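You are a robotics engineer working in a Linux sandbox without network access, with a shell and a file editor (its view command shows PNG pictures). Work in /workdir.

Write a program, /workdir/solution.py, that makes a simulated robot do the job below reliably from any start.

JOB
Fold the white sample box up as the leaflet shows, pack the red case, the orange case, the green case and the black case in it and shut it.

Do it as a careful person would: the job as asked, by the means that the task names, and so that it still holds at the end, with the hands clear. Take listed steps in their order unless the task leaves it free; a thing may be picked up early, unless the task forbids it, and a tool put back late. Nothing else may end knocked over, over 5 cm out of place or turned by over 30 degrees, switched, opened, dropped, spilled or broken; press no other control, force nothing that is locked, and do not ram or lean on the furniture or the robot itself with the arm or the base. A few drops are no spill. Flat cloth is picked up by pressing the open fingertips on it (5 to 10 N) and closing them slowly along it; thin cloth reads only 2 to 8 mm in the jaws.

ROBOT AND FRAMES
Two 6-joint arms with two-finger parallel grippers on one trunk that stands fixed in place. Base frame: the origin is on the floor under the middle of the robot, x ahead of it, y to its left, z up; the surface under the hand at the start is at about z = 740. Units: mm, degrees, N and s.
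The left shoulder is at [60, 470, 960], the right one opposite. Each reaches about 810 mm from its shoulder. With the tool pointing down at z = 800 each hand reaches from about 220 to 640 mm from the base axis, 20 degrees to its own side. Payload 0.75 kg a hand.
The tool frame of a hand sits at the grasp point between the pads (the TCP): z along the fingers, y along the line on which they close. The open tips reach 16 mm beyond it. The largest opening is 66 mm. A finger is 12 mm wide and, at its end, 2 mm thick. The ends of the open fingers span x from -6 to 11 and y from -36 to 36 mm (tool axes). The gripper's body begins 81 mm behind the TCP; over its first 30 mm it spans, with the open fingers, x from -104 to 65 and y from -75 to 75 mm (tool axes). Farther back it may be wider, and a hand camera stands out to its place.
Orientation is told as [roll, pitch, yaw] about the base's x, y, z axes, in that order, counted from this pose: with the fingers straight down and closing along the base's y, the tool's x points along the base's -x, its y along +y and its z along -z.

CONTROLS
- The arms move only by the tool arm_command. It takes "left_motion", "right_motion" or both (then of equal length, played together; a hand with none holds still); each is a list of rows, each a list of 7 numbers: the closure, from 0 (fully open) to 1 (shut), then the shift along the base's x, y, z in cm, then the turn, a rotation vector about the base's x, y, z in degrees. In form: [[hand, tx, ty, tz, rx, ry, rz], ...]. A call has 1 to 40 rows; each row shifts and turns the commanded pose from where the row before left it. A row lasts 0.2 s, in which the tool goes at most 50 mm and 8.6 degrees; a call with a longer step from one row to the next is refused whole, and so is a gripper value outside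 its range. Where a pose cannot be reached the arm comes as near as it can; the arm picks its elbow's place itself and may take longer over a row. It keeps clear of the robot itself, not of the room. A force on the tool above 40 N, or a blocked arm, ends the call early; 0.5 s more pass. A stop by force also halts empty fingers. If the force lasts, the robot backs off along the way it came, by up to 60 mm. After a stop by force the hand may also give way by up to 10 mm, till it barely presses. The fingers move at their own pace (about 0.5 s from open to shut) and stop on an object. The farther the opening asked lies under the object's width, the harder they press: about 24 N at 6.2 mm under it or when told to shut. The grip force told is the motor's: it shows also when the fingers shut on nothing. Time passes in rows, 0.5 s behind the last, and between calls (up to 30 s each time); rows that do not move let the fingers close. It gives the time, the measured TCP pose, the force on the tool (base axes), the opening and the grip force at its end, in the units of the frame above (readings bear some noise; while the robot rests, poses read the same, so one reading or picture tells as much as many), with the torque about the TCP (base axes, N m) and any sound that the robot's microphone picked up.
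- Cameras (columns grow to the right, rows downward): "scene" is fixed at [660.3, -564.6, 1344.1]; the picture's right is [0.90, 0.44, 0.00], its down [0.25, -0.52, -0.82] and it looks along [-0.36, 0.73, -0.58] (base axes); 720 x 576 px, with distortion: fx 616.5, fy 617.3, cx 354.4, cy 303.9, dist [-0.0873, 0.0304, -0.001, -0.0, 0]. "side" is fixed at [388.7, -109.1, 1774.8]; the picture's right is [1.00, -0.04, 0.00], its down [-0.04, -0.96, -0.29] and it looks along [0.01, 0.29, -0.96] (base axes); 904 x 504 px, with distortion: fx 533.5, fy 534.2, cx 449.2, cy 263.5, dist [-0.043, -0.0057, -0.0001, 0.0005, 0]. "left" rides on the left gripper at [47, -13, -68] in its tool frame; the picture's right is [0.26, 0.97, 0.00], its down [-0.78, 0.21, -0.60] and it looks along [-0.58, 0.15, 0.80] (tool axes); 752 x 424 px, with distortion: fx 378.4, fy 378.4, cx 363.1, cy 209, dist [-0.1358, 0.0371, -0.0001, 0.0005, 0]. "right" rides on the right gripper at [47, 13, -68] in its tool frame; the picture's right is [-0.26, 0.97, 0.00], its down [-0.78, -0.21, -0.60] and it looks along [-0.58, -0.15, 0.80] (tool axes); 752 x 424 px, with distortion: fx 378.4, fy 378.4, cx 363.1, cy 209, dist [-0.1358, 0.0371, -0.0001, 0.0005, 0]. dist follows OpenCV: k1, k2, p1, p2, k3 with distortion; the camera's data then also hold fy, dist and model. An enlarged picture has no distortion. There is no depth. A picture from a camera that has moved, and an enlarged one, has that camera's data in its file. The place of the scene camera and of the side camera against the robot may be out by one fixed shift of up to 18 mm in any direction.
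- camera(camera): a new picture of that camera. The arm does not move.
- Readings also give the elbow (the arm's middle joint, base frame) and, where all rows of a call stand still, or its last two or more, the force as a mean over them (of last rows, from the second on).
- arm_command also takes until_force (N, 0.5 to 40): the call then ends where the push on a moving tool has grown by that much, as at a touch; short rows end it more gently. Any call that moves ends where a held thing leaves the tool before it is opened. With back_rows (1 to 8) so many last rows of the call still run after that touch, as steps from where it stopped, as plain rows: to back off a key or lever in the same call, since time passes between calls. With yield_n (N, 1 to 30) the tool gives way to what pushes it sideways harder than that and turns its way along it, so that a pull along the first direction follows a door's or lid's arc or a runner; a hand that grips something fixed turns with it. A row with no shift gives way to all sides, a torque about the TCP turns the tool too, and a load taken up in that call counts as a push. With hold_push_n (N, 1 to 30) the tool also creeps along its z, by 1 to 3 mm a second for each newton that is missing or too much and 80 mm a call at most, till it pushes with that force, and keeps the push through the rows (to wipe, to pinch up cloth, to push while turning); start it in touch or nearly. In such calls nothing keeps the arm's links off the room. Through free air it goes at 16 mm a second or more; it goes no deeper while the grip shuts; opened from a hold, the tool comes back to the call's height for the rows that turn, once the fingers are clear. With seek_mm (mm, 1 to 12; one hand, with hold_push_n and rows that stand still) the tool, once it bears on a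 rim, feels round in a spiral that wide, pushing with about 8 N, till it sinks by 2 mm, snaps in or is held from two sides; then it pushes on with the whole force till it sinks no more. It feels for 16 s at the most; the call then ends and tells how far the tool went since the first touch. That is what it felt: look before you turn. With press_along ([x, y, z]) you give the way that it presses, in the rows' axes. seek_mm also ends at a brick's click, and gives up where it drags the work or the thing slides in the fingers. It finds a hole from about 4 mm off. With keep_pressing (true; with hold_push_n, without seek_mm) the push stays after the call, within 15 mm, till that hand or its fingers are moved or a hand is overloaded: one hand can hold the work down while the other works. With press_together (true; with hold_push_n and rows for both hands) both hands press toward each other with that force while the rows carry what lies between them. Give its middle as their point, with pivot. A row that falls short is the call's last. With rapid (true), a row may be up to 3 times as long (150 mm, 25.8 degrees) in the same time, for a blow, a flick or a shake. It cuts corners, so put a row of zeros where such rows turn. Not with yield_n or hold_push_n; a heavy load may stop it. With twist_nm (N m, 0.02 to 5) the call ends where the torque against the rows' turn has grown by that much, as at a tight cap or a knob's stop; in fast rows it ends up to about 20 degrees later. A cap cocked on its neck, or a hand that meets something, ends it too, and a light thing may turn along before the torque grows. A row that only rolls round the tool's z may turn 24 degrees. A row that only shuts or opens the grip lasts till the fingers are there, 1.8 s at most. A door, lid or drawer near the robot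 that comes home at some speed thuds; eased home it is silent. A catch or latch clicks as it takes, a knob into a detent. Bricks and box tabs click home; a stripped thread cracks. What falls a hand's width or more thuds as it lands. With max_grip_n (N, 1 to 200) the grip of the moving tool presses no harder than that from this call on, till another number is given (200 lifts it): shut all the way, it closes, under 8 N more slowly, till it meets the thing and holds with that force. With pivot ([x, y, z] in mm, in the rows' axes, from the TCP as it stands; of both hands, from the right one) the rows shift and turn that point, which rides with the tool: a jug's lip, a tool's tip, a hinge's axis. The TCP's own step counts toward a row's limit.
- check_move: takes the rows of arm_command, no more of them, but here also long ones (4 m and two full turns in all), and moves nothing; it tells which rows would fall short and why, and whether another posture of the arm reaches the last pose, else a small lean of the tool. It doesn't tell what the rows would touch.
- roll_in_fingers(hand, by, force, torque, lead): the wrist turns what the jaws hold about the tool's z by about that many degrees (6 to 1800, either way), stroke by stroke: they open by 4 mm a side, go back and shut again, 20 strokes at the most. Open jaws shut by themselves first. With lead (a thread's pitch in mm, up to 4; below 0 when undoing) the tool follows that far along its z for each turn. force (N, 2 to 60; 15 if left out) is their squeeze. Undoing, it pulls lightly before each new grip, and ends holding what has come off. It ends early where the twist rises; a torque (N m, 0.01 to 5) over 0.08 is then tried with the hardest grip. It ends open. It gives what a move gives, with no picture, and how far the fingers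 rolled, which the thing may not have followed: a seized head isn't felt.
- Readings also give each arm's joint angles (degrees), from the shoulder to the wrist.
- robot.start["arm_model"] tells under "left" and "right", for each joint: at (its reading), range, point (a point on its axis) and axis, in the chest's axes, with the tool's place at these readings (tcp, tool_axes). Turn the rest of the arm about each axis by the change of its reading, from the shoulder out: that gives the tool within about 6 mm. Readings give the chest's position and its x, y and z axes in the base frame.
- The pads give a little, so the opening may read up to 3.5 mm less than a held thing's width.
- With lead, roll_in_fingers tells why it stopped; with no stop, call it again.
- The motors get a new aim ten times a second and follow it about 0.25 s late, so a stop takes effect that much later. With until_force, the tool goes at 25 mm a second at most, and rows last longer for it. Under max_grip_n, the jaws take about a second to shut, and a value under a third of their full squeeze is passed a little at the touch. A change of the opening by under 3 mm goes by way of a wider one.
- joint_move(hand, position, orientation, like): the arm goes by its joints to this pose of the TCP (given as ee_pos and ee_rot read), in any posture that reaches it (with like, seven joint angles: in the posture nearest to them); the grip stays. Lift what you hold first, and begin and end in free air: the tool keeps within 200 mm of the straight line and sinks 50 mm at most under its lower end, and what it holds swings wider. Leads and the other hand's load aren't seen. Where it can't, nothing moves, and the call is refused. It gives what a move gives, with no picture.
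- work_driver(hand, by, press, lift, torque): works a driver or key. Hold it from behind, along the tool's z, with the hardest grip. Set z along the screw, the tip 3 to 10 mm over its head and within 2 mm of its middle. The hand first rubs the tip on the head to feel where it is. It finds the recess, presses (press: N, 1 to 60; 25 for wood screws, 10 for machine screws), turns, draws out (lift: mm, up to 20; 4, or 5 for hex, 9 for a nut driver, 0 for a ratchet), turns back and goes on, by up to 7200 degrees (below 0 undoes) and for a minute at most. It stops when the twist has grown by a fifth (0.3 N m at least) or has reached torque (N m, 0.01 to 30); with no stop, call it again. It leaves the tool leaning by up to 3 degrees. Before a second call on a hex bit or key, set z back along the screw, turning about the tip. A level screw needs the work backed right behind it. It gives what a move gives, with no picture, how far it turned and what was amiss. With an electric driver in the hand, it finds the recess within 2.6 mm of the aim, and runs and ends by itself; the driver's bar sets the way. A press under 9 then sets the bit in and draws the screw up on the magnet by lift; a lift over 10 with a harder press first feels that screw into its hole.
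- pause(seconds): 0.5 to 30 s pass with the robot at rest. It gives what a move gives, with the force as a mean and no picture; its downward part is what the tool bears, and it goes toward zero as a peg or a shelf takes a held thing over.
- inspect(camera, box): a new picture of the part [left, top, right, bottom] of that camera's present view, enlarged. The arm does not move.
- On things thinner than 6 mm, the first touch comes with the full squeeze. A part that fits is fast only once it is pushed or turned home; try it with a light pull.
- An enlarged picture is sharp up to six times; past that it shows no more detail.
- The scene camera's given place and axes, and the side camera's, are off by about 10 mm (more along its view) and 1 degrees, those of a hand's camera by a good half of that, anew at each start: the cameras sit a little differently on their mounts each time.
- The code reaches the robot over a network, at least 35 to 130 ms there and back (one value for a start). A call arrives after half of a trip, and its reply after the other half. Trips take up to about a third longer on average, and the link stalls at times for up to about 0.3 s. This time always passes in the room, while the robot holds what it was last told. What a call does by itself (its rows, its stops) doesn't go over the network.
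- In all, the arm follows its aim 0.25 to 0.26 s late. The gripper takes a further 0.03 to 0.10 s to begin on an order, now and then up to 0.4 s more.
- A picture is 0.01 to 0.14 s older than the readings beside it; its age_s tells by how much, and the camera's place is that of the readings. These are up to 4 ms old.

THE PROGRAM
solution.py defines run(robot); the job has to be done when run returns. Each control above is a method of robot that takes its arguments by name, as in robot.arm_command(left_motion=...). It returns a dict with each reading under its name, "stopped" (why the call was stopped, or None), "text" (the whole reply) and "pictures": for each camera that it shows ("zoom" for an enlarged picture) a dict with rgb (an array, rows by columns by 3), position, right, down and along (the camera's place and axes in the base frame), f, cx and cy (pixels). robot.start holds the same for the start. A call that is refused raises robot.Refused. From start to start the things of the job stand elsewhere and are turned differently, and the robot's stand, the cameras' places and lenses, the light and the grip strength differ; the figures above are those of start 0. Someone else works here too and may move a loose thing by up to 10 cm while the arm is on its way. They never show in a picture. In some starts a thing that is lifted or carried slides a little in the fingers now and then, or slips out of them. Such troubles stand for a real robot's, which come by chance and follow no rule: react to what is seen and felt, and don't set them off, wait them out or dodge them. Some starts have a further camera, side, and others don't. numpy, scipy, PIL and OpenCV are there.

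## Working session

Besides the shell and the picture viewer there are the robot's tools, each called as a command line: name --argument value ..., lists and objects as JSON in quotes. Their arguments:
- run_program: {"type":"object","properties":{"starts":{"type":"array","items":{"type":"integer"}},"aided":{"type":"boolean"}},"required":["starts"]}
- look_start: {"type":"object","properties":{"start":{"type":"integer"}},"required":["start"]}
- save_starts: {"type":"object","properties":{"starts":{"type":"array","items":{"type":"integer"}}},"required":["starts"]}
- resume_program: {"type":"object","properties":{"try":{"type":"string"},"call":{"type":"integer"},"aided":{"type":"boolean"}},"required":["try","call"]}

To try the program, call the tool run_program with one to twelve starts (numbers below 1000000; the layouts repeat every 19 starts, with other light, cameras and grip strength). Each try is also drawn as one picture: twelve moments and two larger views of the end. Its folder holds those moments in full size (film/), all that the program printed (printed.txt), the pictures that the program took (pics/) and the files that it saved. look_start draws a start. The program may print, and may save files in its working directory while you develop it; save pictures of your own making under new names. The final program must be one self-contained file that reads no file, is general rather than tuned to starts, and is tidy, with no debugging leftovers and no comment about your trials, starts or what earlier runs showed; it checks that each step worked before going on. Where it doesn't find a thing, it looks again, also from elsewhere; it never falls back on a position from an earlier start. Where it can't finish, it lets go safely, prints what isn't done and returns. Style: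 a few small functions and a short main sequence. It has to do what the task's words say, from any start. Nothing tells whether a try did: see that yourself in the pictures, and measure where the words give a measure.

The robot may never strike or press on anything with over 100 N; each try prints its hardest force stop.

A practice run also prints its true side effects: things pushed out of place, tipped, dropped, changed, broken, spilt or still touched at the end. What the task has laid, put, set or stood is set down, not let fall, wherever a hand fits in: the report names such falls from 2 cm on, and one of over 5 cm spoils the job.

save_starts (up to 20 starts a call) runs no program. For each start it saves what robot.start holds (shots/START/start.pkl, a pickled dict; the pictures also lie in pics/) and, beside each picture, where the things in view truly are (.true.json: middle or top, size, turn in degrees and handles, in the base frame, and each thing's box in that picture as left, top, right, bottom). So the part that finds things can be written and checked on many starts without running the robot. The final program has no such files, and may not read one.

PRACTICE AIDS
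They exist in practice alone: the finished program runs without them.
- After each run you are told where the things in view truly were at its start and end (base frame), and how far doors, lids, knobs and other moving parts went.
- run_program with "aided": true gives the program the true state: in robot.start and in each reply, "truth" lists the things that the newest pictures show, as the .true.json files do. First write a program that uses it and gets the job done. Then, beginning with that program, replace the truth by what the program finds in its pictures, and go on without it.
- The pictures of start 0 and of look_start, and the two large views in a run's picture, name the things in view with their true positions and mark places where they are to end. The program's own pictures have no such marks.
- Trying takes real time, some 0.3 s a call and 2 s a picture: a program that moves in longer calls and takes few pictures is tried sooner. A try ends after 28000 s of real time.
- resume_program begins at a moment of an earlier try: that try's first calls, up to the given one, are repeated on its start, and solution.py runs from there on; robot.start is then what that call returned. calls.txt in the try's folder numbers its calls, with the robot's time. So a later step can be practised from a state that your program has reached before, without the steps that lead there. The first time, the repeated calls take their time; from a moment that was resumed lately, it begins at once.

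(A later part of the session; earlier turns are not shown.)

```bash
cd /workdir; cat src/g_pack.py src/h_lid.py
```

```text
# ---------------------------------------------------------------- packing
SLOTS = [(-34, 38), (34, 38), (-34, -14), (34, -14)]        # places on the box's bottom, clear of the lid's flap
SHORT_OF = frame(origin=(25, 0, -70))                       # from a hold to the pose for a close look
BACK_OUT = frame(origin=(0, 0, -45))
RELEASE = 53.                                               # opening that frees a case and fits between the walls


def hold_on_case(tilt, yaw):
    """Fingertip pose on a case's sides, in the case's frame."""
    ahead = turn(Z * yaw) @ X
    return hand_pose(ahead * 7 * np.tan(np.radians(tilt)) + Z * (3 + 5 * abs(sin(tilt))),
                     ahead * sin(tilt) - Z * cos(tilt), np.cross(Z, ahead))


HOLDS = [hold_on_case(tilt, yaw + skew) for tilt, skew in
         sorted(itertools.product(range(-40, 51, 5), (0, 12, -12, 24, -24)),
                key=lambda way: abs(way[0]) + 2.5 * abs(way[1]) + 40 * (way[0] < -10))
         for yaw in (0, 90, 180, 270)]


def obstacles(world, colour):
    """Points on whatever of the box stands up, and on the other cases."""
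    square = np.array([(1, 1), (1, -1), (-1, -1), (-1, 1)]) * CASE[0] / 2
    shapes = [(pose, corners) for pose, (*_, corners) in zip(world.frames(), PANELS.values())] + \
        [(shifted(case, Z * CASE[1]), square) for name, case in world.cases.items() if name != colour]
    points = np.concatenate([apply(pose, np.array(points_along([*corners, corners[0]], 7))[:, :3] * [1, 1, 0])
                             for pose, corners in shapes])
    return points[points[:, 2] > TABLE + 9]


def fits(arm, tip, width, points):
    """Whether the hand reaches this pose from above and keeps off these points."""
    above = [shifted(tip @ back, Z * 25) for back in (BACK_OUT, SHORT_OF)] if width == OPEN else [shifted(tip, Z * 70)]
    way = [tip, *above]
    if min(map(arm.slack, way)) < 1 or min(map(beam_gap, way)) < 5:
        return False
    x, y, z = apply(np.linalg.inv(tip), np.concatenate([points, points - Z * 20, points - Z * 40])).T
    outside = [z, x - np.interp(-z, [0, 60, 97], [5, 17, 65]), -x - np.interp(-z, [0, 60, 97], [5, 28, 104]),
               abs(y) - np.interp(-z, [0, 97], [width / 2 + 1, width / 2 + 46])]
    return np.max(outside, 0).min() > 1.5


def spots_for(world, colour, suits):
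    """Poses on the free table that suit a case, those first that both the carrying hand and the left one reach well."""
    box, case = outline(world.corners()), world.cases[colour][:3, 3]
    others = [pose[:3, 3] for name, pose in world.cases.items() if name != colour]
    spots = [spot for spot in world.room if spot[0] > 320 and abs(spot[1]) < 170 and depth_in(box, spot) < -45
             and all(np.linalg.norm(spot - other) > 85 for other in others) and suits(spot)]
    carrier = min(world.arms.values(), key=lambda arm: np.linalg.norm(case - arm.shoulder))
    spots.sort(key=lambda spot: np.linalg.norm([max(np.linalg.norm(spot - arm.shoulder) - 600, 0) for arm in (world.left, carrier)]) +
               .1 * np.linalg.norm(spot - case))
    return [frame(turn(Z * heading(spot - world.left.shoulder)), spot) for spot in spots[:40]]


def carries(world, colour, places):
    """Ways of carrying a case to these places, the best first: a hand, its hold, and the case's pose there.
    Only the left hand reaches into the box, and nearly upright."""
    case, points = world.cases[colour], obstacles(world, colour)
    arms = sorted(world.arms.values(), key=lambda arm: np.linalg.norm(case[:3, 3] - arm.shoulder))
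    holds = {arm: list(itertools.islice((hold for hold in HOLDS if fits(arm, case @ hold, OPEN, points)), 40)) for arm in arms}
    for some, place in itertools.product((slice(6), slice(6, None)), places):
        ways = [(world.left, hold) for hold in holds[world.left][:14] if -hold[2, 2] > cos(27)] if in_box(world, place) else \
            [(arm, hold) for arm in arms for hold in holds[arm][some]]
        for arm, hold in ways:
            targets = [place @ frame(turn(Z * yaw)) for yaw in (0, 90, 180, 270)]
            targets.sort(key=lambda target: abs(arm.joints_for(target @ hold)[5]))
            yield from itertools.islice(((arm, hold, target) for target in targets if fits(arm, target @ hold, RELEASE, points)), 1)


def take(arm, world, colour, hold):
    """Look closely at a case from just short of it and grip it. Tells whether it is held."""
    case = world.cases[colour]
    arm.swing(case @ hold @ SHORT_OF, OPEN)
    found = cases_in(world, world.view(arm.side), case[:3, 3], 90, case[2, 3] + CASE[1])
    seen = next((pose for pose in found.values() if np.linalg.norm((pose - case)[:2, 3]) < 30), found.get(colour))
    log('close look', colour, None if seen is None else gap(case, seen))  #D
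    if seen is None:
        return False
    shift, spin = (seen - case)[:3, 3] * [1, 1, 0], wrap(4 * gap(case, seen)[5]) / 4
    case = frame(turn(Z * spin) @ case[:3, :3], case[:3, 3] + shift)
    if np.linalg.norm(shift) > 20 or abs(spin) > 12:
        world.cases[colour] = case
        return False
    arm.go(case @ hold @ frame(origin=-Z * 30), within=2)
    arm.follow([case @ hold], speed=60)
    arm.settle(case @ hold, 2, 1)
    log('  at', gap(case @ hold, arm.tip))  #D
    if np.linalg.norm(gap(case @ hold, arm.tip)[:3]) > 8:
        return False
    arm.follow([case @ hold], 52, free=False)
    arm.follow([case @ hold], 37, free=False)
    log('  grip', arm.width, arm.squeeze)  #D
    return holding(arm)


def holding(arm):
    return 41 < arm.width < 62 and arm.squeeze > 8


def put(arm, pose, aside):
    """Carry a case low over the walls, lower it a little aside of its place, and set it down there.
    Tells whether it stayed in the hand till then."""
    arm.swing(shifted(pose, aside + Z * 55), clear=TABLE + 66)
    if not holding(arm):
        return False
    arm.follow([shifted(pose, aside + Z * 22)])
    arm.settle(shifted(pose, aside + Z * 22), 1.5, 2)
    arm.follow([shifted(pose, step) for step in (aside + Z * 11, Z * 5, -Z)], speed=40, free=False)
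    log('  put', arm.width, arm.squeeze, gap(pose, arm.tip)[:3])  #D
    kept = holding(arm)
    arm.follow([shifted(pose, -Z)], max(RELEASE, arm.width + 6), free=False)
    arm.follow([shifted(pose, Z * 70)], free=False)
    return kept


def deliver(arm, pose, aside):
    """Set the held case down at a pose, or back where it was if the arm is stopped twice. Tells whether it got there."""
    origin = arm.tip
    with contextlib.suppress(Failed):
        arm.follow([origin @ BACK_OUT], free=False)
    for goal in (pose, pose, origin):
        with contextlib.suppress(Failed):
            return put(arm, goal, aside) and goal is pose


def in_box(world, case):
    return (abs(apply(np.linalg.inv(world.box()), case[:3, 3])[:2]) < (80, 62)).all()


def note_cases(world, view, *where):
    for colour, case in cases_in(world, view, *where).items():
        world.cases = {name: pose for name, pose in world.cases.items() if np.linalg.norm((pose - case)[:2, 3]) > 35}
        world.cases[colour] = shifted(case, Z * 2 * HALF * in_box(world, case))


def seek(world, colour):
    """Look for a case in and round the box, and then all over the table. If it is hidden, it is taken to be where
    it was last seen or set down."""
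    believed = world.cases.pop(colour, None)
    try:
        world.right.park()
        world.track(world.left)
        world.aim(world.left, world.state[:3], 260)
        note_cases(world, world.view('left'), world.state[:3], 240)
        views = outlooks(world)
        while colour not in world.cases and (view := next(views, None)):
            note_cases(world, view)
    finally:
        log('  sought', colour, {c: apply(np.linalg.inv(world.box()), p[:3, 3])[:2].round() for c, p in world.cases.items()})  #D
        if believed is not None:
            world.cases.setdefault(colour, believed)
    if colour not in world.cases:
        raise Failed(f'the {colour} case was not found')


def move_case(world, colour, placed, places):
    """Carry a case until it is placed. After a miss, another way of carrying it is tried."""
    misses = 0
    for _ in range(9):
        if colour not in world.cases:
            seek(world, colour)
        case = world.cases[colour]
        if placed(case):
            return
        ways = list(itertools.islice(carries(world, colour, places()), max(2 * misses - 1, 1)))
        if not ways:
            seek(world, colour)
            raise Failed(f'no hand can take the {colour} case')
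        arm, hold, target = ways[-1]
        log('carry', colour, arm.side, case[:2, 3], 'tilt %.0f' % np.degrees(np.arccos(-hold[2, 2])), target[:2, 3])  #D
        arm.partner.park()
        if arm not in world.calibrated:
            world.calibrate(arm)
        aside = -10 * world.box()[:3, 1] * in_box(world, target)
        if attempt(take, arm, world, colour, hold) and deliver(arm, target @ hold, aside):
            world.cases[colour] = target
        else:
            arm.retreat()
            misses += 1
        if world.cases[colour] is case or in_box(world, world.cases[colour]):
            seek(world, colour)
    raise Failed(f'the {colour} case could not be carried')


def make_room(world, goal):
    """Set aside the cases that lie in the box's way to a pose."""
    def jam(point):
        return max(crowding(advance(box, gap(box, goal) * share), point) for share in (.25, .5, .75, 1))

    box, crowding = world.box(), crowding_of(world)
    for colour in [colour for colour, case in world.cases.items() if jam(case[:3, 3]) > 10]:
        with contextlib.suppress(Failed):
            move_case(world, colour, lambda case: jam(case[:3, 3]) <= 10, lambda: spots_for(
                world, colour, lambda spot: not jam(spot) and np.linalg.norm(spot - goal[:3, 3]) > 220))


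def pack_case(world, colour):
    """Set a case on the freest place in the box, by way of the table if the left hand does not reach it."""
    def places():
        slots = [world.box() @ frame(origin=(*slot, HALF)) for slot in SLOTS]
        slot = max(slots, key=lambda slot: min(50, *np.linalg.norm(case_places(world) - slot[:3, 3], axis=1)))
        far = np.linalg.norm(world.cases[colour][:3, 3] - world.left.shoulder)
        return [slot] + spots_for(world, colour, lambda spot: np.linalg.norm(spot - world.left.shoulder) < far - 25)

    move_case(world, colour, functools.partial(in_box, world), places)


# ---------------------------------------------------------------- the lid
LID_STATION = frame(turn(Z * 4), (436, 60, TABLE + HALF))       # both hands reach the box well here
LID_WAY = [  # the leading fingertip's place behind and above the back crease, the hand's lean and its opening
    (175, 113, 42, 6), (169, 70, 45, 6), (134, 66, 47, 6), (107, 101, 50, 6), (58, 116, 48, 6), (27, 102, 48, 16),
    (8, 86, 48, 66), (-24, 80, 45, 66), (-39, 74, 39, 66),
    (-48.4, 64.8, 32, 60), (-50.1, 60.5, 30, 60), (-52.2, 52.5, 26, 60), (-53, 45.1, 23, 60.5)]
RAISED = [{'back': back, 'lid': lid, 'flap': 57} for lid in (0, 15, 35, 52) for back in range(0, 91, 3)]
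AJAR = [{'back': 85, 'lid': lid, 'flap': flap} for flap in (57, 87) for lid in range(57, 97, 3)]
ABOVE_LID = TABLE + 200
OVER_LID = [(x, -62, 62) for x in range(-70, 83, 4)] + [(83, y, 62) for y in range(-62, 101, 4)]


def lid_frame(box, back, lid):
    angles = [{'back': back, 'lid': lid}.get(name, 0) for name in NAMES[1:]]
    return panel_frames(box, angles)[NAMES.index('lid')]


def anchor_path(box):
    """Shut fingers come down on a packed case, so that the tray cannot tip."""
    return [(box @ hand_pose((38, -9, z), (.18, .58, -1), Y), 0, -push * Z) for z, push in ((95, 0), (34, 0), (18, 0), (19, 12))]


def lift_path(box):
    """Poses of a hand that holds a wing and raises the lid by it."""
    grip = hand_pose((-82.5, 185, 14), (0, -sin(47), -cos(47)), X)
    return [lid_frame(box, .92 * angle, .08 * angle) @ grip for angle in np.linspace(0, 81, 10)]


def lift_lid(arm, world):
    """While the other hand holds the tray down, pinch a wing and bend the back wall up."""
    helper, anchor, path = arm.partner, anchor_path(world.box()), lift_path(world.box())
    arm.park()
    perform(helper, [(0, anchor[:1]), (100, anchor[1:2])])
    helper.settle(anchor[1][0], 2, 1)
    perform(helper, [(50, anchor[2:])])
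    where(W, helper, 'anchor')  #D
    arm.swing(shifted(path[0], Z * 50), 40)
    arm.go(path[0], speed=80, within=2)
    arm.follow(path[:1], 0, free=False)
    arm.follow(path[1:], speed=70, free=False)
    SNAP(arm, 'lift')  #D
    arm.wait(10)
    arm.follow(path[:4:-1], speed=90, free=False)
    arm.follow(path[5:6], 36, free=False)
    arm.follow([path[5] @ frame(origin=-Z * 80)], free=False)
    perform(helper, [(60, anchor[2:0:-1]), (100, anchor[:1])])
    SNAP(arm, 'rest')  #D


def shut_path(arm, box):
    """One fingertip gets behind the raised lid and leads it over and down; the other ends up backing the back wall."""
    def at(stance, y, z, lean, width):
        return jaws(flat_hinge(box, 'back') @ frame(origin=X * -12), stance, INNER, y, z, -lean, width)

    return max(([at(stance, *way) for way in LID_WAY] for stance in (1, -1)), key=lambda path: arm.ease([p[0] for p in path]))


def shut(arm, world):
    """The left hand brings the lid down while the right one holds the box and then tucks the flap in."""
    helper, first = arm.partner, 3 * (world.angle('back') + world.angle('lid') > 80)
    arm.park()
    tuck, lid = approach(helper, world, 'tuck'), shut_path(arm, world.box())
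    perform(helper, [(80, tuck[:1])])
    arm.swing(*lid[first][:2])
    perform(arm, [(90, lid[first + 1:7])])
    SNAP(arm, 'o5')  #D
    perform(arm, [(60, lid[7:10])])
    arm.settle(lid[9][0], 1.5, 2)
    SNAP(arm, 'over')  #D
    if arm.tip[2, 3] > lid[9][0][2, 3] + 6:
        raise Failed('the lid is caught on its way down')
    perform(helper, [(100, tuck[1:4])])
    helper.settle(tuck[3][0], 2, 2)
    SNAP(helper, 't5')  #D
    perform(helper, [(30, tuck[4:6])])
    for push, lower in zip(tuck[6:9], lid[9:12]):
        perform(helper, [(30, [push])])
        helper.settle(push[0], 2, 2)
        perform(arm, [(30, [lower])])
        arm.settle(lower[0], 1.5, 1)
        SNAP(helper, 't')  #D
    perform(helper, [(60, tuck[9:])])
    SNAP(arm, 'tucked')  #D
    home, width, _ = lid[-1]
    perform(arm, [(25, [lid[-1], (shifted(home, -Z * 2), width, -12 * Z)])])
    SNAP(arm, 'home')  #D
    arm.wait(12)
    perform(arm, [(25, [lid[-1], (shifted(home, Z * 8 + home[:3, 2] * -6), OPEN, 0 * Z)]),
                  (100, [(home @ frame(origin=-Z * 150), OPEN, 0 * Z)])])
    SNAP(arm, 'up')  #D


def is_shut(world):
    """Whether nothing of the lid is seen to stand above the box, and no case is seen in it."""
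    return world.card_at(world.left, OVER_LID, 330, .6) < .25 and not any(
        cases_in(world, world.view(name), world.state[:3], 100) for name in ('left', *world.misses))


def close_lid(world):
    """Raise the lid and shut it, until it is seen to stay shut."""
    left, right = world.left, world.right
    for _ in range(5):
        raised = world.angle('back') >= 20
        bring(world, left, LID_STATION, *((15, 45) if raised else (5, 12)))
        left.clear = right.clear = ABOVE_LID
        attempt(shut if raised else lift_lid, left, world)
        right.retreat()
        right.park()
        if raised and is_shut(world):
            SNAP(left, 'end')  #D
            return
        world.expect('back', 40, 5)
        world.track(left, RAISED + AJAR * int(raised))
    raise Failed('the lid does not stay shut')


def move_to_lid_station(world):
    world.cases, world.station = {}, LID_STATION
    world.right.park()
    bring(world, world.left, world.station)


# ---------------------------------------------------------------- the job
def sides_in_turn(world):
    """The side walls, first the one that the hand gets at with less turning of the box."""
    return sorted(('side+', 'side-'), key=lambda name: -handiest(world.left, functools.partial(rolling, name), world.station)[0])


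def steps(world):
    """The job's steps in their order: what each does, its function and its details."""
    yield 'find the box and the cases', survey
    yield from ((f'raise the wall {name}', fold, name) for name in sides_in_turn(world))
    yield from ((f'fold in the {name}', fold_ear, name) for name in ('front ear+', 'back ear+', 'back ear-', 'front ear-'))
    yield 'break the crease of the inner wall', fold, 'rim'
    yield from ((f'square the wall {name}', square_side, name) for name in ('side+', 'side-'))
    yield 'lock the front wall', lock_front
    yield from ((f'pack the {colour} case', pack_case, colour) for colour in COLOURS)
    yield 'bring the box to where the lid is shut', move_to_lid_station
    yield from ((f'raise the lid\'s {name}', fold, name) for name in ('wing+', 'wing-', 'flap'))
    yield 'shut the lid', close_lid


def clear_hands(world):
    for arm in world.arms.values():
        with contextlib.suppress(Failed, world.robot.Refused):
            arm.retreat()
            arm.park()


def achieve(world, step, *details):
    """Do a step, beginning it anew twice if it fails. Gives what went wrong, if it never worked."""
    for count in range(3):
        try:
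            if count and world.station is not None:
                world.track(world.left, shift=60, spin=25)
            return step(world, *details)
        except (Failed, world.robot.Refused) as failure:
            log('STEP FAILED', failure)  #D
            trouble = str(failure)
            clear_hands(world)
    return trouble


def run(robot):
    world = World(Listener(robot))
    WORLD(world)  #D
    for purpose, *step in steps(world):
        trouble = achieve(world, *step)
        if trouble:
            print(f'Not done: could not {purpose} ({trouble}), so the later steps are left undone too.')
            return
    clear_hands(world)
    print('The box is folded, packed and shut.')
```

```bash
cd /workdir; cat fl.sh; grep -H -E 'MISEST|FAIL' runs/076_start*/log.txt | cut -c1-220; ls runs/076_start118 runs/076_start129
```

```text
# usage: fl.sh run/dir from-pattern to-pattern
awk -v a="$2" -v b="$3" '$0~a{c++} c>='${4:-1}'{print} c>='${4:-1}' && b!="" && $0~b{exit}' runs/$1/log.txt | grep -v "look\|land\|part\|held \|pl[0-9]" | sed 's/be[+-]=[-0-9]* //g; s/T([^)]*)//; s/^\[[0-9]* [0-9]*s\] snap [a-z0-9]*/@/; s/  */ /g; s/(the readings.*//' | tr '\n' '~' | sed 's/~@/ |/g' | tr '~' '\n' | cut -c1-230
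runs/076_start118/log.txt:[122 266s] FAIL the left arm was stopped in row 19 (left hand): the force on the tool passed its limit at 40 N (the readings are from after the stop); the commanded pose is now the measured one
runs/076_start118/log.txt:[577 1083s] FAIL the left arm was stopped in row 8 (left hand): the force on the tool passed its limit at 42 N (the readings are from after the stop); the commanded pose is now the measured one
runs/076_start118/log.txt:[613 1156s] FAIL the left arm was stopped in row 9 (left hand): the force on the tool passed its limit at 41 N (the readings are from after the stop); the commanded pose is now the measured one
runs/076_start118/log.txt:[640 1217s] FAIL the left arm was stopped in row 9 (left hand): the force on the tool passed its limit at 40 N (the readings are from after the stop); the commanded pose is now the measured one
runs/076_start118/log.txt:[675 1277s] FAIL the left arm was stopped in row 8 (left hand): the force on the tool passed its limit at 40 N (the readings are from after the stop); the commanded pose is now the measured one
runs/076_start118/log.txt:[688 1307s] STEP FAILED the lid does not stay shut
runs/076_start119/log.txt:[176 402s] FAIL the left arm was stopped in row 18 (left hand): the force on the tool passed its limit at 40 N (the readings are from after the stop); the commanded pose is now the measured one
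runs/076_start119/log.txt:[612 1136s] MISEST ['be+~91'] [428.8  63.6] T(428 57 741 y8 t0) s+=89 s-=89 be+=71 be-=85 w+=95 w-=92 flap=31
runs/076_start119/log.txt:[621 1152s] MISEST ['be+~92'] [428.7  63.9] T(428 58 741 y8 t0) s+=89 s-=89 be+=71 be-=85 w+=95 w-=92 flap=56
runs/076_start121/log.txt:[133 296s] FAIL the left arm was stopped in row 19 (left hand): the force on the tool passed its limit at 40 N (the readings are from after the stop); the commanded pose is now the measured one
runs/076_start122/log.txt:[152 355s] FAIL the left arm was stopped in row 18 (left hand): the force on the tool passed its limit at 40 N (the readings are from after the stop); the commanded pose is now the measured one
runs/076_start122/log.txt:[174 410s] FAIL the left arm was stopped in row 19 (left hand): the force on the tool passed its limit at 40 N (the readings are from after the stop); the commanded pose is now the measured one
runs/076_start122/log.txt:[192 456s] MISEST ['fe-~5'] [392.5 225.1] T(386 225 742 y80 t0) s+=78 s-=86 fe+=85 fe-=66 be+=88 be-=86
runs/076_start122/log.txt:[203 487s] MISEST ['fe-~4'] [389.8 224.6] T(383 224 742 y80 t0) s+=78 s-=85 fe+=85 fe-=69 be+=88 be-=86
runs/076_start122/log.txt:[214 521s] MISEST ['fe-~6'] [386.9 224.1] T(380 224 741 y80 t0) s+=78 s-=85 fe+=85 fe-=72 be+=88 be-=86
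runs/076_start123/log.txt:[175 364s] FAIL the left arm was stopped in row 19 (left hand): the force on the tool passed its limit at 40 N (the readings are from after the stop); the commanded pose is now the measured one
runs/076_start123/log.txt:[197 422s] FAIL the left arm was stopped in row 19 (left hand): the force on the tool passed its limit at 40 N (the readings are from after the stop); the commanded pose is now the measured one
runs/076_start123/log.txt:[221 481s] MISEST ['fe-~1'] [363.1 242.2] T(364 241 741 y31 t0) s+=74 s-=80 fe+=82 fe-=86 be+=87 be-=87
runs/076_start123/log.txt:[548 1073s] MISEST ['flap~22'] [418.5  62.4] T(419 60 741 y11 t0) s+=89 s-=89 be+=79 be-=86 w+=90 w-=91 flap=34
runs/076_start124/log.txt:[131 312s] FAIL the left arm was stopped in row 19 (left hand): the force on the tool passed its limit at 40 N (the readings are from after the stop); the commanded pose is now the measured one
runs/076_start124/log.txt:[151 364s] FAIL the left arm was stopped in row 19 (left hand): the force on the tool passed its limit at 40 N (the readings are from after the stop); the commanded pose is now the measured one
runs/076_start125/log.txt:[132 309s] FAIL the left arm was stopped in row 18 (left hand): the force on the tool passed its limit at 40 N (the readings are from after the stop); the commanded pose is now the measured one
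runs/076_start125/log.txt:[154 368s] FAIL the left arm was stopped in row 18 (left hand): the force on the tool passed its limit at 40 N (the readings are from after the stop); the commanded pose is now the measured one
runs/076_start127/log.txt:[141 357s] FAIL the left arm was stopped in row 30 (left hand): the force on the tool passed its limit at 40 N (the readings are from after the stop); the commanded pose is now the measured one
runs/076_start127/log.txt:[499 982s] MISEST ['w-~4'] [425.6  58.9] T(419 66 741 y11 t0) s-=90 fe-=90 be+=83 be-=76 rim=90 w+=92 w-=17
runs/076_start127/log.txt:[526 1052s] FAIL the left arm was stopped in row 14 (left hand): the force on the tool passed its limit at 40 N (the readings are from after the stop); the commanded pose is now the measured one
runs/076_start128/log.txt:[150 370s] FAIL the left arm was stopped in row 19 (left hand): the force on the tool passed its limit at 40 N (the readings are from after the stop); the commanded pose is now the measured one
runs/076_start128/log.txt:[547 1047s] FAIL the left arm was stopped in row 13 (left hand): the force on the tool passed its limit at 40 N (the readings are from after the stop); the commanded pose is now the measured one
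runs/076_start129/log.txt:[102 223s] MISEST ['be+~-4'] [312.8 188.2] T(308 192 741 y123 t0) s+=91 s-=84 fe+=62 fe-=-9 be+=18 be-=-9 in=1
runs/076_start129/log.txt:[117 256s] FAIL the left arm was stopped in row 19 (left hand): the force on the tool passed its limit at 40 N (the readings are from after the stop); the commanded pose is now the measured one
runs/076_start129/log.txt:[235 553s] MISEST [] [377.7  36.9] T(357 46 741 y45 t0) s+=86 s-=85 fe+=82 fe-=84 be+=84 be-=85 rim=17
runs/076_start129/log.txt:[369 756s] STEP FAILED no hand can take the red case
runs/076_start129/log.txt:[381 770s] STEP FAILED no hand can take the red case
runs/076_start131/log.txt:[77 163s] FAIL the left arm was stopped in row 15 (left hand): the force on the tool passed its limit at 40 N (the readings are from after the stop); the commanded pose is now the measured one
runs/076_start131/log.txt:[124 272s] FAIL the left arm was stopped in row 20 (left hand): the force on the tool passed its limit at 40 N (the readings are from after the stop); the commanded pose is now the measured one
runs/076_start131/log.txt:[168 388s] FAIL the left arm was stopped in row 3 (left hand): the force on the tool passed its limit at 40 N (the readings are from after the stop); the commanded pose is now the measured one
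runs/076_start118:
calls.txt
dbg
film
film.png
log.txt
looks.pkl
pics
printed.txt
raw
solution.py

runs/076_start129:
calls.txt
dbg
film
film.png
log.txt
looks.pkl
pics
printed.txt
raw
solution.py
```

```bash
cd /workdir; cat src/a_geo.py src/b_arm.py src/dev.py
```

```text
import contextlib
import functools
import itertools
import re

import cv2
import numpy as np
from scipy.optimize import linear_sum_assignment

X, Y, Z = np.eye(3)
DOWN = np.diag([-1., 1., -1.])


# ---------------------------------------------------------------- geometry
def turn(vector):
    """Rotation matrix of a rotation vector in degrees."""
    return cv2.Rodrigues(np.radians(np.asarray(vector, float)))[0]


def turn_of(rotation):
    """Rotation vector in degrees of a rotation matrix."""
    return np.degrees(cv2.Rodrigues(np.ascontiguousarray(rotation))[0].ravel())


def frame(rotation=np.eye(3), origin=(0, 0, 0)):
    out = np.eye(4)
    out[:3, :3], out[:3, 3] = rotation, origin
    return out


def apply(pose, points):
    return np.asarray(points, float) @ pose[:3, :3].T + pose[:3, 3]


def about(point, vector):
    """Rigid turn by a rotation vector about a point."""
    rotation = turn(vector)
    return frame(rotation, point - rotation @ point)


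def shifted(pose, shift):
    return frame(pose[:3, :3], pose[:3, 3] + shift)


def gap(a, b):
    """Shift and turn that lead from pose a to pose b."""
    return np.r_[b[:3, 3] - a[:3, 3], turn_of(b[:3, :3] @ a[:3, :3].T)]


def advance(pose, step):
    return frame(turn(step[3:]) @ pose[:3, :3], pose[:3, 3] + step[:3])


def unit(v):
    return v / (np.linalg.norm(v, axis=-1, keepdims=True) + 1e-12)


def wrap(angle):
    return (angle + 180) % 360 - 180


def sin(angle):
    return np.sin(np.radians(angle))


def cos(angle):
    return np.cos(np.radians(angle))


def heading(v):
    return np.degrees(np.arctan2(v[1], v[0]))


def hand_pose(point, along, across):
    """Hand at a point, its fingers pointing along one direction and closing along another."""
    z = unit(np.asarray(along, float))
    y = unit(across - z * (z @ across))
    return frame(np.array([np.cross(y, z), y, z]).T, point)


# ---------------------------------------------------------------- arms
UPPER, FORE, HAND, KINK = 305.94, 300., 200., 11.31
OPEN = 66.
TABLE = 740.
CLEAR = TABLE + 95                          # fingertips this high pass over every fold of the open box
TIP = frame(origin=(2.7, 0, 16.5))          # middle of the fingertips' edges in the tool frame
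LOW = np.array([-170, -95, 22, -168, 8, -168])
HIGH = np.array([170, 69, 170, 168, 121, 168])
SOFTNESS = np.array([.5, .17, .19, 1.5, .7, 1.5])      # degrees per N m
BEAM = np.array([(-200, -600, 870), (200, 600, 912)])  # corners of the trunk's cross-beam
HULL = np.array([point for block in (                   # points on fingers, rail, motor, camera and wrist
    [(-14, 12), (-25, 25), (-60, -40)], [(-25, 20), (-75, 75), (-127, -85)], [(-107, -25), (-32, 32), (-160, -97)],
    [(25, 68), (-35, 35), (-115, -72)], [(-35, 35), (-35, 35), (-240, -127)])
    for point in itertools.product(*(np.linspace(*span, 4) for span in block))])
ARM_SIGMA = np.r_[.7, 1, 1, 2.5, 2.5, 2.5, .1, .2, 3, 3, 3, 7, 7, 12, .6, .6, .6]


def links(shoulder, q):
    """Joint points, joint axes and tool pose of an arm at joint angles q."""
    waist = turn(Z * q[0])
    fore = waist @ turn(Y * (q[1] + q[2]))
    rolled = fore @ turn(Z * q[3])
    tool = rolled @ turn(Y * q[4]) @ turn(Z * q[5])
    elbow = shoulder + UPPER * waist @ [sin(q[1] + KINK), 0, cos(q[1] + KINK)]
    wrist = elbow + FORE * fore[:, 2]
    points = np.array([shoulder, shoulder, elbow, wrist, wrist, wrist])
    axes = np.array([Z, waist[:, 1], waist[:, 1], fore[:, 2], rolled[:, 1], tool[:, 2]])
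    return points, axes, frame(tool, wrist + HAND * tool[:, 2])


def solve_joints(shoulder, tool):
    """Joint angles for a tool pose; beyond its reach the arm comes out straight."""
    w = tool[:3, 3] - HAND * tool[:3, 2] - shoulder
    d = np.clip(np.linalg.norm(w), 50, UPPER + FORE - .01)
    slope = heading([w[2], np.hypot(w[0], w[1])])
    upper = slope - np.degrees(np.arccos((UPPER ** 2 + d * d - FORE ** 2) / (2 * UPPER * d)))
    fore = slope + np.degrees(np.arccos((FORE ** 2 + d * d - UPPER ** 2) / (2 * FORE * d)))
    m = (turn(Z * heading(w)) @ turn(Y * fore)).T @ tool[:3, :3]
    return np.array([heading(w), upper - KINK, fore - upper + KINK, heading(m[:, 2]),
                     np.degrees(np.arccos(np.clip(m[2, 2], -1, 1))), heading([-m[2, 0], m[2, 1]])])


def weight_torques(q):
    """Rough torque of the arm's own weight about each joint."""
    points, axes, tool = links(np.zeros(3), q)
    masses = np.array([points[2], points[3], apply(tool, [-15, 0, -110])])
    carried = np.array([[0, 0, 0], [.9, .5, .8], [0, .5, .8], [0, 0, .8], [0, 0, .8], [0, 0, .8]])
    lever = carried @ masses - carried.sum(1)[:, None] * points
    return np.einsum('ij,ij->i', axes, np.cross(lever, -Z)) / 100


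def giving(shoulder, q, force):
    """How far each joint gives way when the fingertips push with this force."""
    points, axes, tool = links(shoulder, q)
    return SOFTNESS * (np.cross(axes, apply(tool, TIP[:3, 3]) - points) @ force) / 1000


def beam_gap(tip):
    """How far the hand stays from the trunk's beam at this fingertip pose."""
    hull = apply(tip, HULL)
    return np.linalg.norm(hull - np.clip(hull, *BEAM), axis=1).min()


class Failed(Exception):
    """A step of the job did not work."""


class Listener:
    """The robot's controls, noting when its microphone picks up a click."""

    def __init__(self, robot):
        self.robot, self.start, self.Refused, self.clicked = robot, robot.start, robot.Refused, False

    def __getattr__(self, control):
        def call(**arguments):
            reply = getattr(self.robot, control)(**arguments)
            self.clicked |= bool(re.search('heard:.*click', reply['text']))
            return reply

        return call


class Arm:
    """One arm: its calibrated fingertip pose, and moves that allow for sag and friction."""

    def __init__(self, robot, side, errors):
        self.robot, self.side, self.errors = robot, side, errors
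        self.sign = 1 if side == 'left' else -1
        self.shoulder = np.array([60., 470. * self.sign, 960.])
        self.servo = np.array([[0, 0, .25, 0], [0, .2, .4, .1], [0, .15, .3, .08],
                               [0, .9, .35, 0], [0, .25, .35, 0], [0, .8, .35, 0]])
        self.servo_cov = np.array([np.diag([.3, g, .15, h]) ** 2 for g, h in
                                   [(0, 0), (.07, .03), (.1, .04), (.4, .1), (.3, .1), (.8, .1)]])
        self.read(robot.start)
        self.mount = np.linalg.inv(self.reading) @ camera_pose(robot.start['pictures'][side])
        self.way, self.grip, self.partner, self.clear = np.zeros(6), OPEN, None, CLEAR
        self.resync()

    def read(self, reply):
        roll, pitch, yaw = reply[self.side + '_ee_rot']
        rotation = turn(Z * yaw) @ turn(Y * pitch) @ turn(X * roll) @ DOWN
        self.reading = frame(rotation, reply[self.side + '_ee_pos'])
        self.q = solve_joints(self.shoulder, self.reading)
        self.joints, self.width = list(reply[self.side + '_joint angles']), reply[self.side + '_gripper_width']
        self.squeeze = reply[self.side + '_gripper_force']
        self.force = np.array(reply[self.side + '_contact_force'])

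    def wait(self, seconds):
        self.robot.pause(seconds=seconds)

    def resync(self):
        """Take the arm's aim to be the one that would hold it where it is."""
        self.way, self.goal, self.push, self.adrift = np.zeros(6), self.q, np.zeros(3), True
        self.aim = links(self.shoulder, self.q - self.lag(self.q, self.way))[2]

    def reset_aim(self):
        """A stop leaves the aim only roughly known; in free air, set it anew."""
        m = self.aim[:3, :3] @ DOWN
        angles = [heading(m[2, :0:-1]), -np.degrees(np.arcsin(m[2, 0])), heading(m[:, 0])]
        with contextlib.suppress(self.robot.Refused):
            self.read(self.robot.joint_move(hand=self.side, position=self.aim[:3, 3].tolist(),
                                            orientation=list(map(float, angles)), like=self.joints))
            self.adrift = False

    def true_tool(self, q, errors=None):
        e = self.errors if errors is None else errors
        bent = q + e[:6] + np.r_[0, e[6:8], 0, 0, 0] * weight_torques(q)
        return shifted(links(self.shoulder, bent)[2], e[8:11])

    def true_mount(self, errors=None):
        e = self.errors if errors is None else errors
        return self.mount @ frame(turn(e[14:17]), e[11:14])

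    @property
    def tip(self):
        return self.true_tool(self.q) @ TIP

    def joints_for(self, tip):
        e = self.errors
        q = solve_joints(self.shoulder, shifted(tip @ np.linalg.inv(TIP), -e[8:11])) - e[:6]
        return q - np.r_[0, e[6:8], 0, 0, 0] * weight_torques(q)

    def slack(self, tip):
        """How far in degrees the joints stay from their limits at this fingertip pose."""
        q = self.joints_for(tip)
        return min((q - LOW).min(), (HIGH - q).min())

    def ease(self, tips):
        """How well these fingertip poses keep off the joints' limits, full stretch, the trunk and the table.
        Below zero they do not."""
        def margins(tip):
            stretch = np.linalg.norm(apply(tip, -Z * (HAND + TIP[2, 3])) - self.shoulder)
            return self.slack(tip), (598 - stretch) / 4, beam_gap(tip) / 3 - 5, (apply(tip, HULL)[:, 2].min() - TABLE - 8) / 2

        leaps = abs(np.diff([self.joints_for(tip) for tip in tips], axis=0)).max(initial=0)
        return min(np.min([margins(tip) for tip in tips]), 180 - leaps)

    def viewing(self, pose, point, distance):
        """The pose, shifted so that the hand's camera sees a point from this far, just beyond the fingertips."""
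        camera = pose @ np.linalg.inv(TIP) @ self.true_mount()
        pose = shifted(pose, point - camera[:3, 3] - distance * unit(camera[:3, 2] - .25 * camera[:3, 1]))
        return shifted(pose, Z * max(self.clear - pose[2, 3], 0))

    def lag_terms(self, q, way):
        load = weight_torques(q)
        return np.c_[np.ones(6), load, -way, -way * abs(load)]

    def lag(self, q, way):
        """How far each joint stays off its aim after moving the given way."""
        return (self.lag_terms(q, way) * self.servo).sum(1)

    def learn(self, moved):
        seen = wrap(self.q - solve_joints(self.shoulder, self.aim)) - self.lag(self.q, self.way)
        for j, h in enumerate(self.lag_terms(self.q, self.way)):
            if moved[j] and abs(seen[j]) < 2.5 and not self.adrift:
                cov = self.servo_cov[j] + np.diag([.08, 0, .03, 0]) ** 2
                gain = cov @ h / (h @ cov @ h + .15 ** 2)
                self.servo[j] += gain * seen[j]
                self.servo_cov[j] = cov - np.outer(gain, h @ cov)

    def rows_for(self, path, grips, pushes):
        """Command rows that carry the joints along a path, and the point of the path that each row aims at."""
        rows, aims, last = [], [], self.goal.copy()
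        for k, (q, grip, push) in enumerate(zip(path, grips, pushes)):
            moving = abs(q - last) > .12
            self.way = np.where(moving, np.sign(q - last), self.way)
            last, give = np.where(moving, q, last), giving(self.shoulder, q, push)
            self.way[1:3] = np.where(abs(give) > .15, np.sign(give), self.way)[1:3]
            rows += self.rows_to(q - self.lag(q, self.way) + give, grip)
            aims += [k] * (len(rows) - len(aims))
        self.goal, self.push = path[-1], pushes[-1]
        return rows, aims

    def rows_to(self, joints, grip):
        aim = links(self.shoulder, joints)[2]
        step, self.aim = gap(self.aim, aim), aim
        self.grip = grip
        count = int(max(np.linalg.norm(step[:3]) / 49, np.linalg.norm(step[3:]) / 8.4)) + 1
        row = np.r_[np.clip(1 - grip / OPEN, 0, 1), step[:3] / 10 / count, step[3:] / count]
        return [row.tolist()] * count

    def send(self, rows, **options):
        """Play the rows; gives the row at which something left the fingers, if it did."""
        for first in range(0, len(rows), 40):
            reply = self.robot.arm_command(**{self.side + '_motion': rows[first:first + 40]}, **options)
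            self.read(reply)
            stop = reply['stopped']
            if stop:
                for arm in (self, self.partner):
                    arm.read(reply)
                    arm.resync()
                if 'left the tool' not in stop:
                    raise Failed(f'the {self.side} arm was {stop}')
                row = re.search(r'row (\d+)', stop)
                return first + int(row[1]) - 1 if row else min(first + 40, len(rows)) - 1

    def follow(self, tips, grip=None, speed=100., push=(0, 0, 0), free=True, **options):
        """Lead the fingertips through poses along straight lines, at about this many mm a second."""
        widths = np.broadcast_to(self.grip if grip is None else grip, len(tips))
        path, grips, pushes, force = [], [], [], self.push
        pose, width = self.true_tool(self.goal) @ TIP, self.grip if np.ndim(grip) else widths[0]
        for tip, end_width, end_force in zip(tips, widths, np.broadcast_to(push, (len(tips), 3))):
            step = gap(pose, tip)
            count = int(np.ceil(max(np.linalg.norm(step[:3]), 4 * np.linalg.norm(step[3:]), .1,
                                    np.linalg.norm(end_force - force), abs(end_width - width)) / (speed * .2)))
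            for share in np.arange(1, count + 1) / count:
                path.append(self.joints_for(advance(pose, step * share)))
                grips.append(width + (end_width - width) * share)
                pushes.append(force + (end_force - force) * share)
            pose, width, force = tip, end_width, end_force
        self.run(path, grips, pushes, free and not np.any(pushes), **options)

    def run(self, path, grips, pushes, free, **options):
        end, path, before = self.true_tool(path[-1]) @ TIP, list(np.clip(path, LOW - 4, HIGH + [4, .5, 4, 4, 4, 4])), self.q
        if self.slack(end) < -4 and end[2, 3] < CLEAR - 5:
            raise Failed(f'the {self.side} arm cannot reach that far')
        rows, aims = self.rows_for(path, grips, pushes)
        row = self.send(rows, **options)
        if row is not None:
            rest = max(aims[row], 1) if len(path) > 1 else 0
            self.run(path[rest:], grips[rest:], pushes[rest:], False, **options)
        elif free:
            self.adrift |= np.linalg.norm(gap(self.tip, self.true_tool(self.goal) @ TIP)[:3]) > 7.5
            recent = path[-1] - ([before] + path)[max(len(path) - 4, 0)]
            self.learn((recent * self.way > .4) & ((self.q - before) * self.way > .3))

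    def swing(self, tip, grip=None, clear=None):
        """Go to a pose through free air: up over the box, across with all joints turning evenly, and down."""
        def above(pose):
            return self.joints_for(shifted(pose, Z * max(clear - pose[2, 3], 0) * far))

        here, clear = self.true_tool(self.goal) @ TIP, clear or self.clear
        far = np.linalg.norm(gap(here, tip) * [1, 1, 0, 1, 1, 1]) > 22
        stops, path, grips = [self.goal, above(here), above(tip), self.joints_for(tip)], [], []
        for leg, (start, end) in enumerate(zip(stops, stops[1:])):
            travel = gap(links(self.shoulder, start)[2], links(self.shoulder, end)[2])
            count = np.ceil(max(np.linalg.norm(travel[:3]) / 36, abs(end - start).max() / 10,
                                np.linalg.norm(travel[3:]) / 7.2, .1 * (leg == 1)) - .01)
            for share in np.arange(1, count + 1) / count:
                q = start + (end - start) * share
                pose = self.true_tool(q) @ TIP
                path.append(above(pose) if leg == 1 and pose[2, 3] < clear - 3 else q)
                grips.append(self.grip if grip is None or leg == 0 else grip)
        self.run(path, grips, np.zeros((len(path), 3)), True)
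        if self.adrift:
            log('  adrift', self.side, gap(self.tip, tip))  #D
            self.reset_aim()
            log('  reset', gap(self.tip, tip))  #D
        if np.linalg.norm(gap(self.tip, self.true_tool(self.goal) @ TIP)[:3]) > 55 and self.ease([tip]) > 0:
            self.resync()
            raise Failed(f'the {self.side} arm was held up on its way')

    def settle(self, tip, within=1.2, tries=4):
        """Correct what friction left over until the fingertips are at the pose."""
        goal = self.joints_for(tip)
        for _ in range(tries):
            left = gap(self.tip, tip)
            if np.linalg.norm(left[:3]) < within and np.linalg.norm(left[3:]) < 1.5:
                break
            short, aim = goal - self.q, solve_joints(self.shoulder, self.aim)
            moving = abs(short) > [.06, .07, .07, .2, .15, .4]
            way = np.where(moving, np.sign(short), self.way)
            reverse = self.lag(goal, self.way) - self.lag(goal, way)
            self.way, before = way, self.q
            self.send(self.rows_to(aim + short * moving + .8 * reverse, self.grip))
            self.learn((self.q - before) * way > .3)
        self.goal = goal if abs(goal - self.q).max() < .5 else self.q

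    def go(self, tip, grip=None, speed=120., within=1.2):
        self.follow([tip], grip, speed)
        self.settle(tip, within)

    def retreat(self):
        """Open the fingers where they are and rise."""
        for _ in range(3):
            with contextlib.suppress(Failed):
                eased = shifted(self.tip, Z * (1 + 9 * abs(self.tip[2, 1])))
                self.follow([eased] * 2, [self.width, min(self.width + 16, OPEN)], free=False, max_grip_n=200)
                return self.follow([shifted(self.tip, Z * max(CLEAR - self.tip[2, 3], 5))], free=False)

    def park(self):
        pose = hand_pose((320, 420 * self.sign, 950), -Z, Y)
        if np.linalg.norm(gap(self.tip, pose)) > 30:
            self.swing(pose, OPEN)


# ---- development harness
import pickle, sys, time, os, traceback
np.set_printoptions(precision=1, suppress=True, linewidth=220)
TRUE={'right side':'side+','left side':'side-','right front ear':'front ear+','left front ear':'front ear-','right back ear':'back ear+','left back ear':'back ear-','front wall':'front','wall top':'rim','inner wall':'inner','back wall':'back','lid':'lid','right lid wing':'wing+','left lid wing':'wing-','lid flap':'flap'}
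SHORT=dict(zip(NAMES,'B s+ s- fe+ fe- be+ be- F rim in bk lid w+ w- flap'.split()))
class Rob:
    def __init__(s,r): s.r=r; s.n=0; s.start=r.start; s.Refused=r.Refused; s.last=r.start; s.truth=r.start.get('truth'); s.clock=0; s.trace=[]
    def __getattr__(s,k):
        def f(**kw):
            s.n+=1; r=getattr(s.r,k)(**kw); s.last=r; s.clock=r.get('clock',s.clock)
            if r.get('pictures'): s.truth=r.get('truth')
            if k!='arm_command' and 'heard' in r['text']: log('   !! heard in',k,re.findall('heard.*',r['text']))
            if k=='arm_command':
                extra=[' '.join(l for l in r['text'].split('chest axes')[-1].split('\n')[1:] if not l.startswith('stops so far'))]
                if extra and extra[0].strip(): log('   !!',extra[0].strip()[:300])
            return r
        return f
RB=None; LOG=None
def log(*a):
    if LOG: print('[%d %.0fs]'%(RB.n,RB.clock),*a,file=LOG,flush=True)
    else: print(*a)
def truth_angles():
    return {TRUE[t['name'][17:]]:t['now'] for t in RB.truth or [] if t['name'][17:] in TRUE}
def truth_box():
    for t in RB.truth or []:
        if t['name']=='white sample box': return t
def tstr():
    b=truth_box(); a=truth_angles()
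    return ('T(%d %d %d y%d t%d) '%(*b['centre'],b['yaw'],b['tilt']) if b else '')+' '.join('%s=%.0f'%(SHORT[k],a[k]) for k in NAMES if k in a and abs(a[k])>.7)
def overlay(w,view,state):
    im=view.picture['rgb'][...,::-1].copy(); C=w.camera(view.name,view.picture,state)
    for u in project(view.picture,C,box_edges(w.frames(state),C)[1]):
        if abs(u).max()<3000: cv2.circle(im,(int(u[0]*8),int(u[1]*8)),8,(0,0,255),-1,cv2.LINE_AA,3)
    return im
def DEBUG(w,view,state,share):
    global LASTLOOK
    LASTLOOK=view,state,share
    if RB is None: return
    t=truth_angles(); bad=' '.join('%s~%.0f'%(SHORT[k],state[slot(k)]) for k in t if abs(state[slot(k)]-t[k])>5)
    log('look',view.name,'%.2f'%share,'E(%.0f %.0f y%.0f)'%tuple(state[[0,1,5]]),bad,'|',tstr())
    os.makedirs('dbg',exist_ok=True); cv2.imwrite('dbg/%03d_%s.jpg'%(RB.n,view.name),overlay(w,view,state))
    os.makedirs('raw',exist_ok=True); cv2.imwrite('raw/%03d_%s.jpg'%(view.n,view.name),view.picture['rgb'][...,::-1],[cv2.IMWRITE_JPEG_QUALITY,97,cv2.IMWRITE_JPEG_SAMPLING_FACTOR,cv2.IMWRITE_JPEG_SAMPLING_FACTOR_444])
    REC[-1].update(out=state.copy(),share=share,truth=t,box=truth_box()); pickle.dump(REC[-1],open('looks.pkl','ab'))
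REC=[]
def RECORD(w,view,guesses,shift,spin,widest):
    if RB is not None: REC[:]=[dict(n=view.n,state=w.state.copy(),cov=w.cov.astype('f4'),name=view.name,pic={k:v for k,v in view.picture.items() if k!='rgb'},guesses=guesses,shift=shift,spin=spin,widest=widest)]
def STRIP(view,pixels,hues):
    if RB is None: return
    log('strip',np.percentile(warmth(hues),[0,10,50,90,100])*100 if len(hues) else None,'table %.0f'%(100*warmth(W.table_hue)),len(hues),tstr())
    im=view.picture['rgb'][...,::-1].copy()
    for u in pixels: cv2.circle(im,(int(u[0]),int(u[1])),1,(0,0,255),-1)
    os.makedirs('dbg',exist_ok=True); cv2.imwrite('dbg/%03d_strip.jpg'%RB.n,im)
_vi=View.__init__
def vi(s,*a): _vi(s,*a); s.n=RB.n if RB else 0
View.__init__=vi
def where(w,a,tag=''):
    B=np.linalg.inv(w.box()); log(tag,'tip',apply(B,a.tip[:3,3]),'err',B[:3,:3]@gap(a.true_tool(a.goal)@TIP,a.tip)[:3],'f',a.force.round(),'w',a.width,a.squeeze)
def snap(w,tag='',centre=(0,-40,30),r=110):
    v=w.view('scene',apply(w.box(),[centre]),r); os.makedirs('dbg',exist_ok=True); cv2.imwrite('dbg/%03d_z%s.jpg'%(RB.n,tag),v.picture['rgb'][...,::-1]); T=list(RB.truth or [])
    if 'side' in w.misses:
        v=w.view('side',apply(w.box(),[centre]),r); cv2.imwrite('dbg/%03d_y%s.jpg'%(RB.n,tag),v.picture['rgb'][...,::-1]); RB.truth=T+list(RB.truth or [])
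    log('snap',tag,tstr())
def variant():
    m=re.search(r'start(\d+)',os.getcwd()); return int(m[1])//19 if m else 0
def PAINTS(f):
    global LASTP
    LASTP=f
def WORLD(w):
    global W
    W=w
def SNAP(a,tag):
    where(W,a,tag); lid=not(tag[0] in 'pr'); snap(W,tag,(0,50,50) if lid else (0,-50,30),170 if lid else 110)
_track=World.track
def log_track(w,arm,guesses=({},),shift=27,spin=12):
    _track(w,arm,guesses,shift,spin); CHEAT(w)
World.track=log_track
if 'run' in globals(): job=run
def run(robot):
    global RB,LOG
    RB=Rob(robot); LOG=open('log.txt','w')
    try: job(RB); log('END')
    except Exception: log("ERR "+" ".join(traceback.format_exc().split("\n")[-7:])[-500:])
def PLAY(arm,speed,points,tag,cuts):
    i=0
    for j in [c for c in cuts if c<len(points)]+[len(points)]:
        perform(arm,[(speed,points[i:j])]); i=j; SNAP(arm,'%s%d'%(tag,j))
def CHEAT(w):
    t=truth_angles(); b=truth_box(); bad=['%s~%.0f'%(SHORT[k],w.angle(k)) for k in t if abs(t[k]-w.angle(k))>(10 if k not in('rim','inner') and 'ear' not in k else 20)]
    if bad or b and np.linalg.norm(b['centre'][:2]-w.state[:2])>22: log('MISEST',bad,w.state[:2],tstr())
def startno():
    m=re.search(r'start(\d+)',os.getcwd()); return int(m[1]) if m else 0
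```

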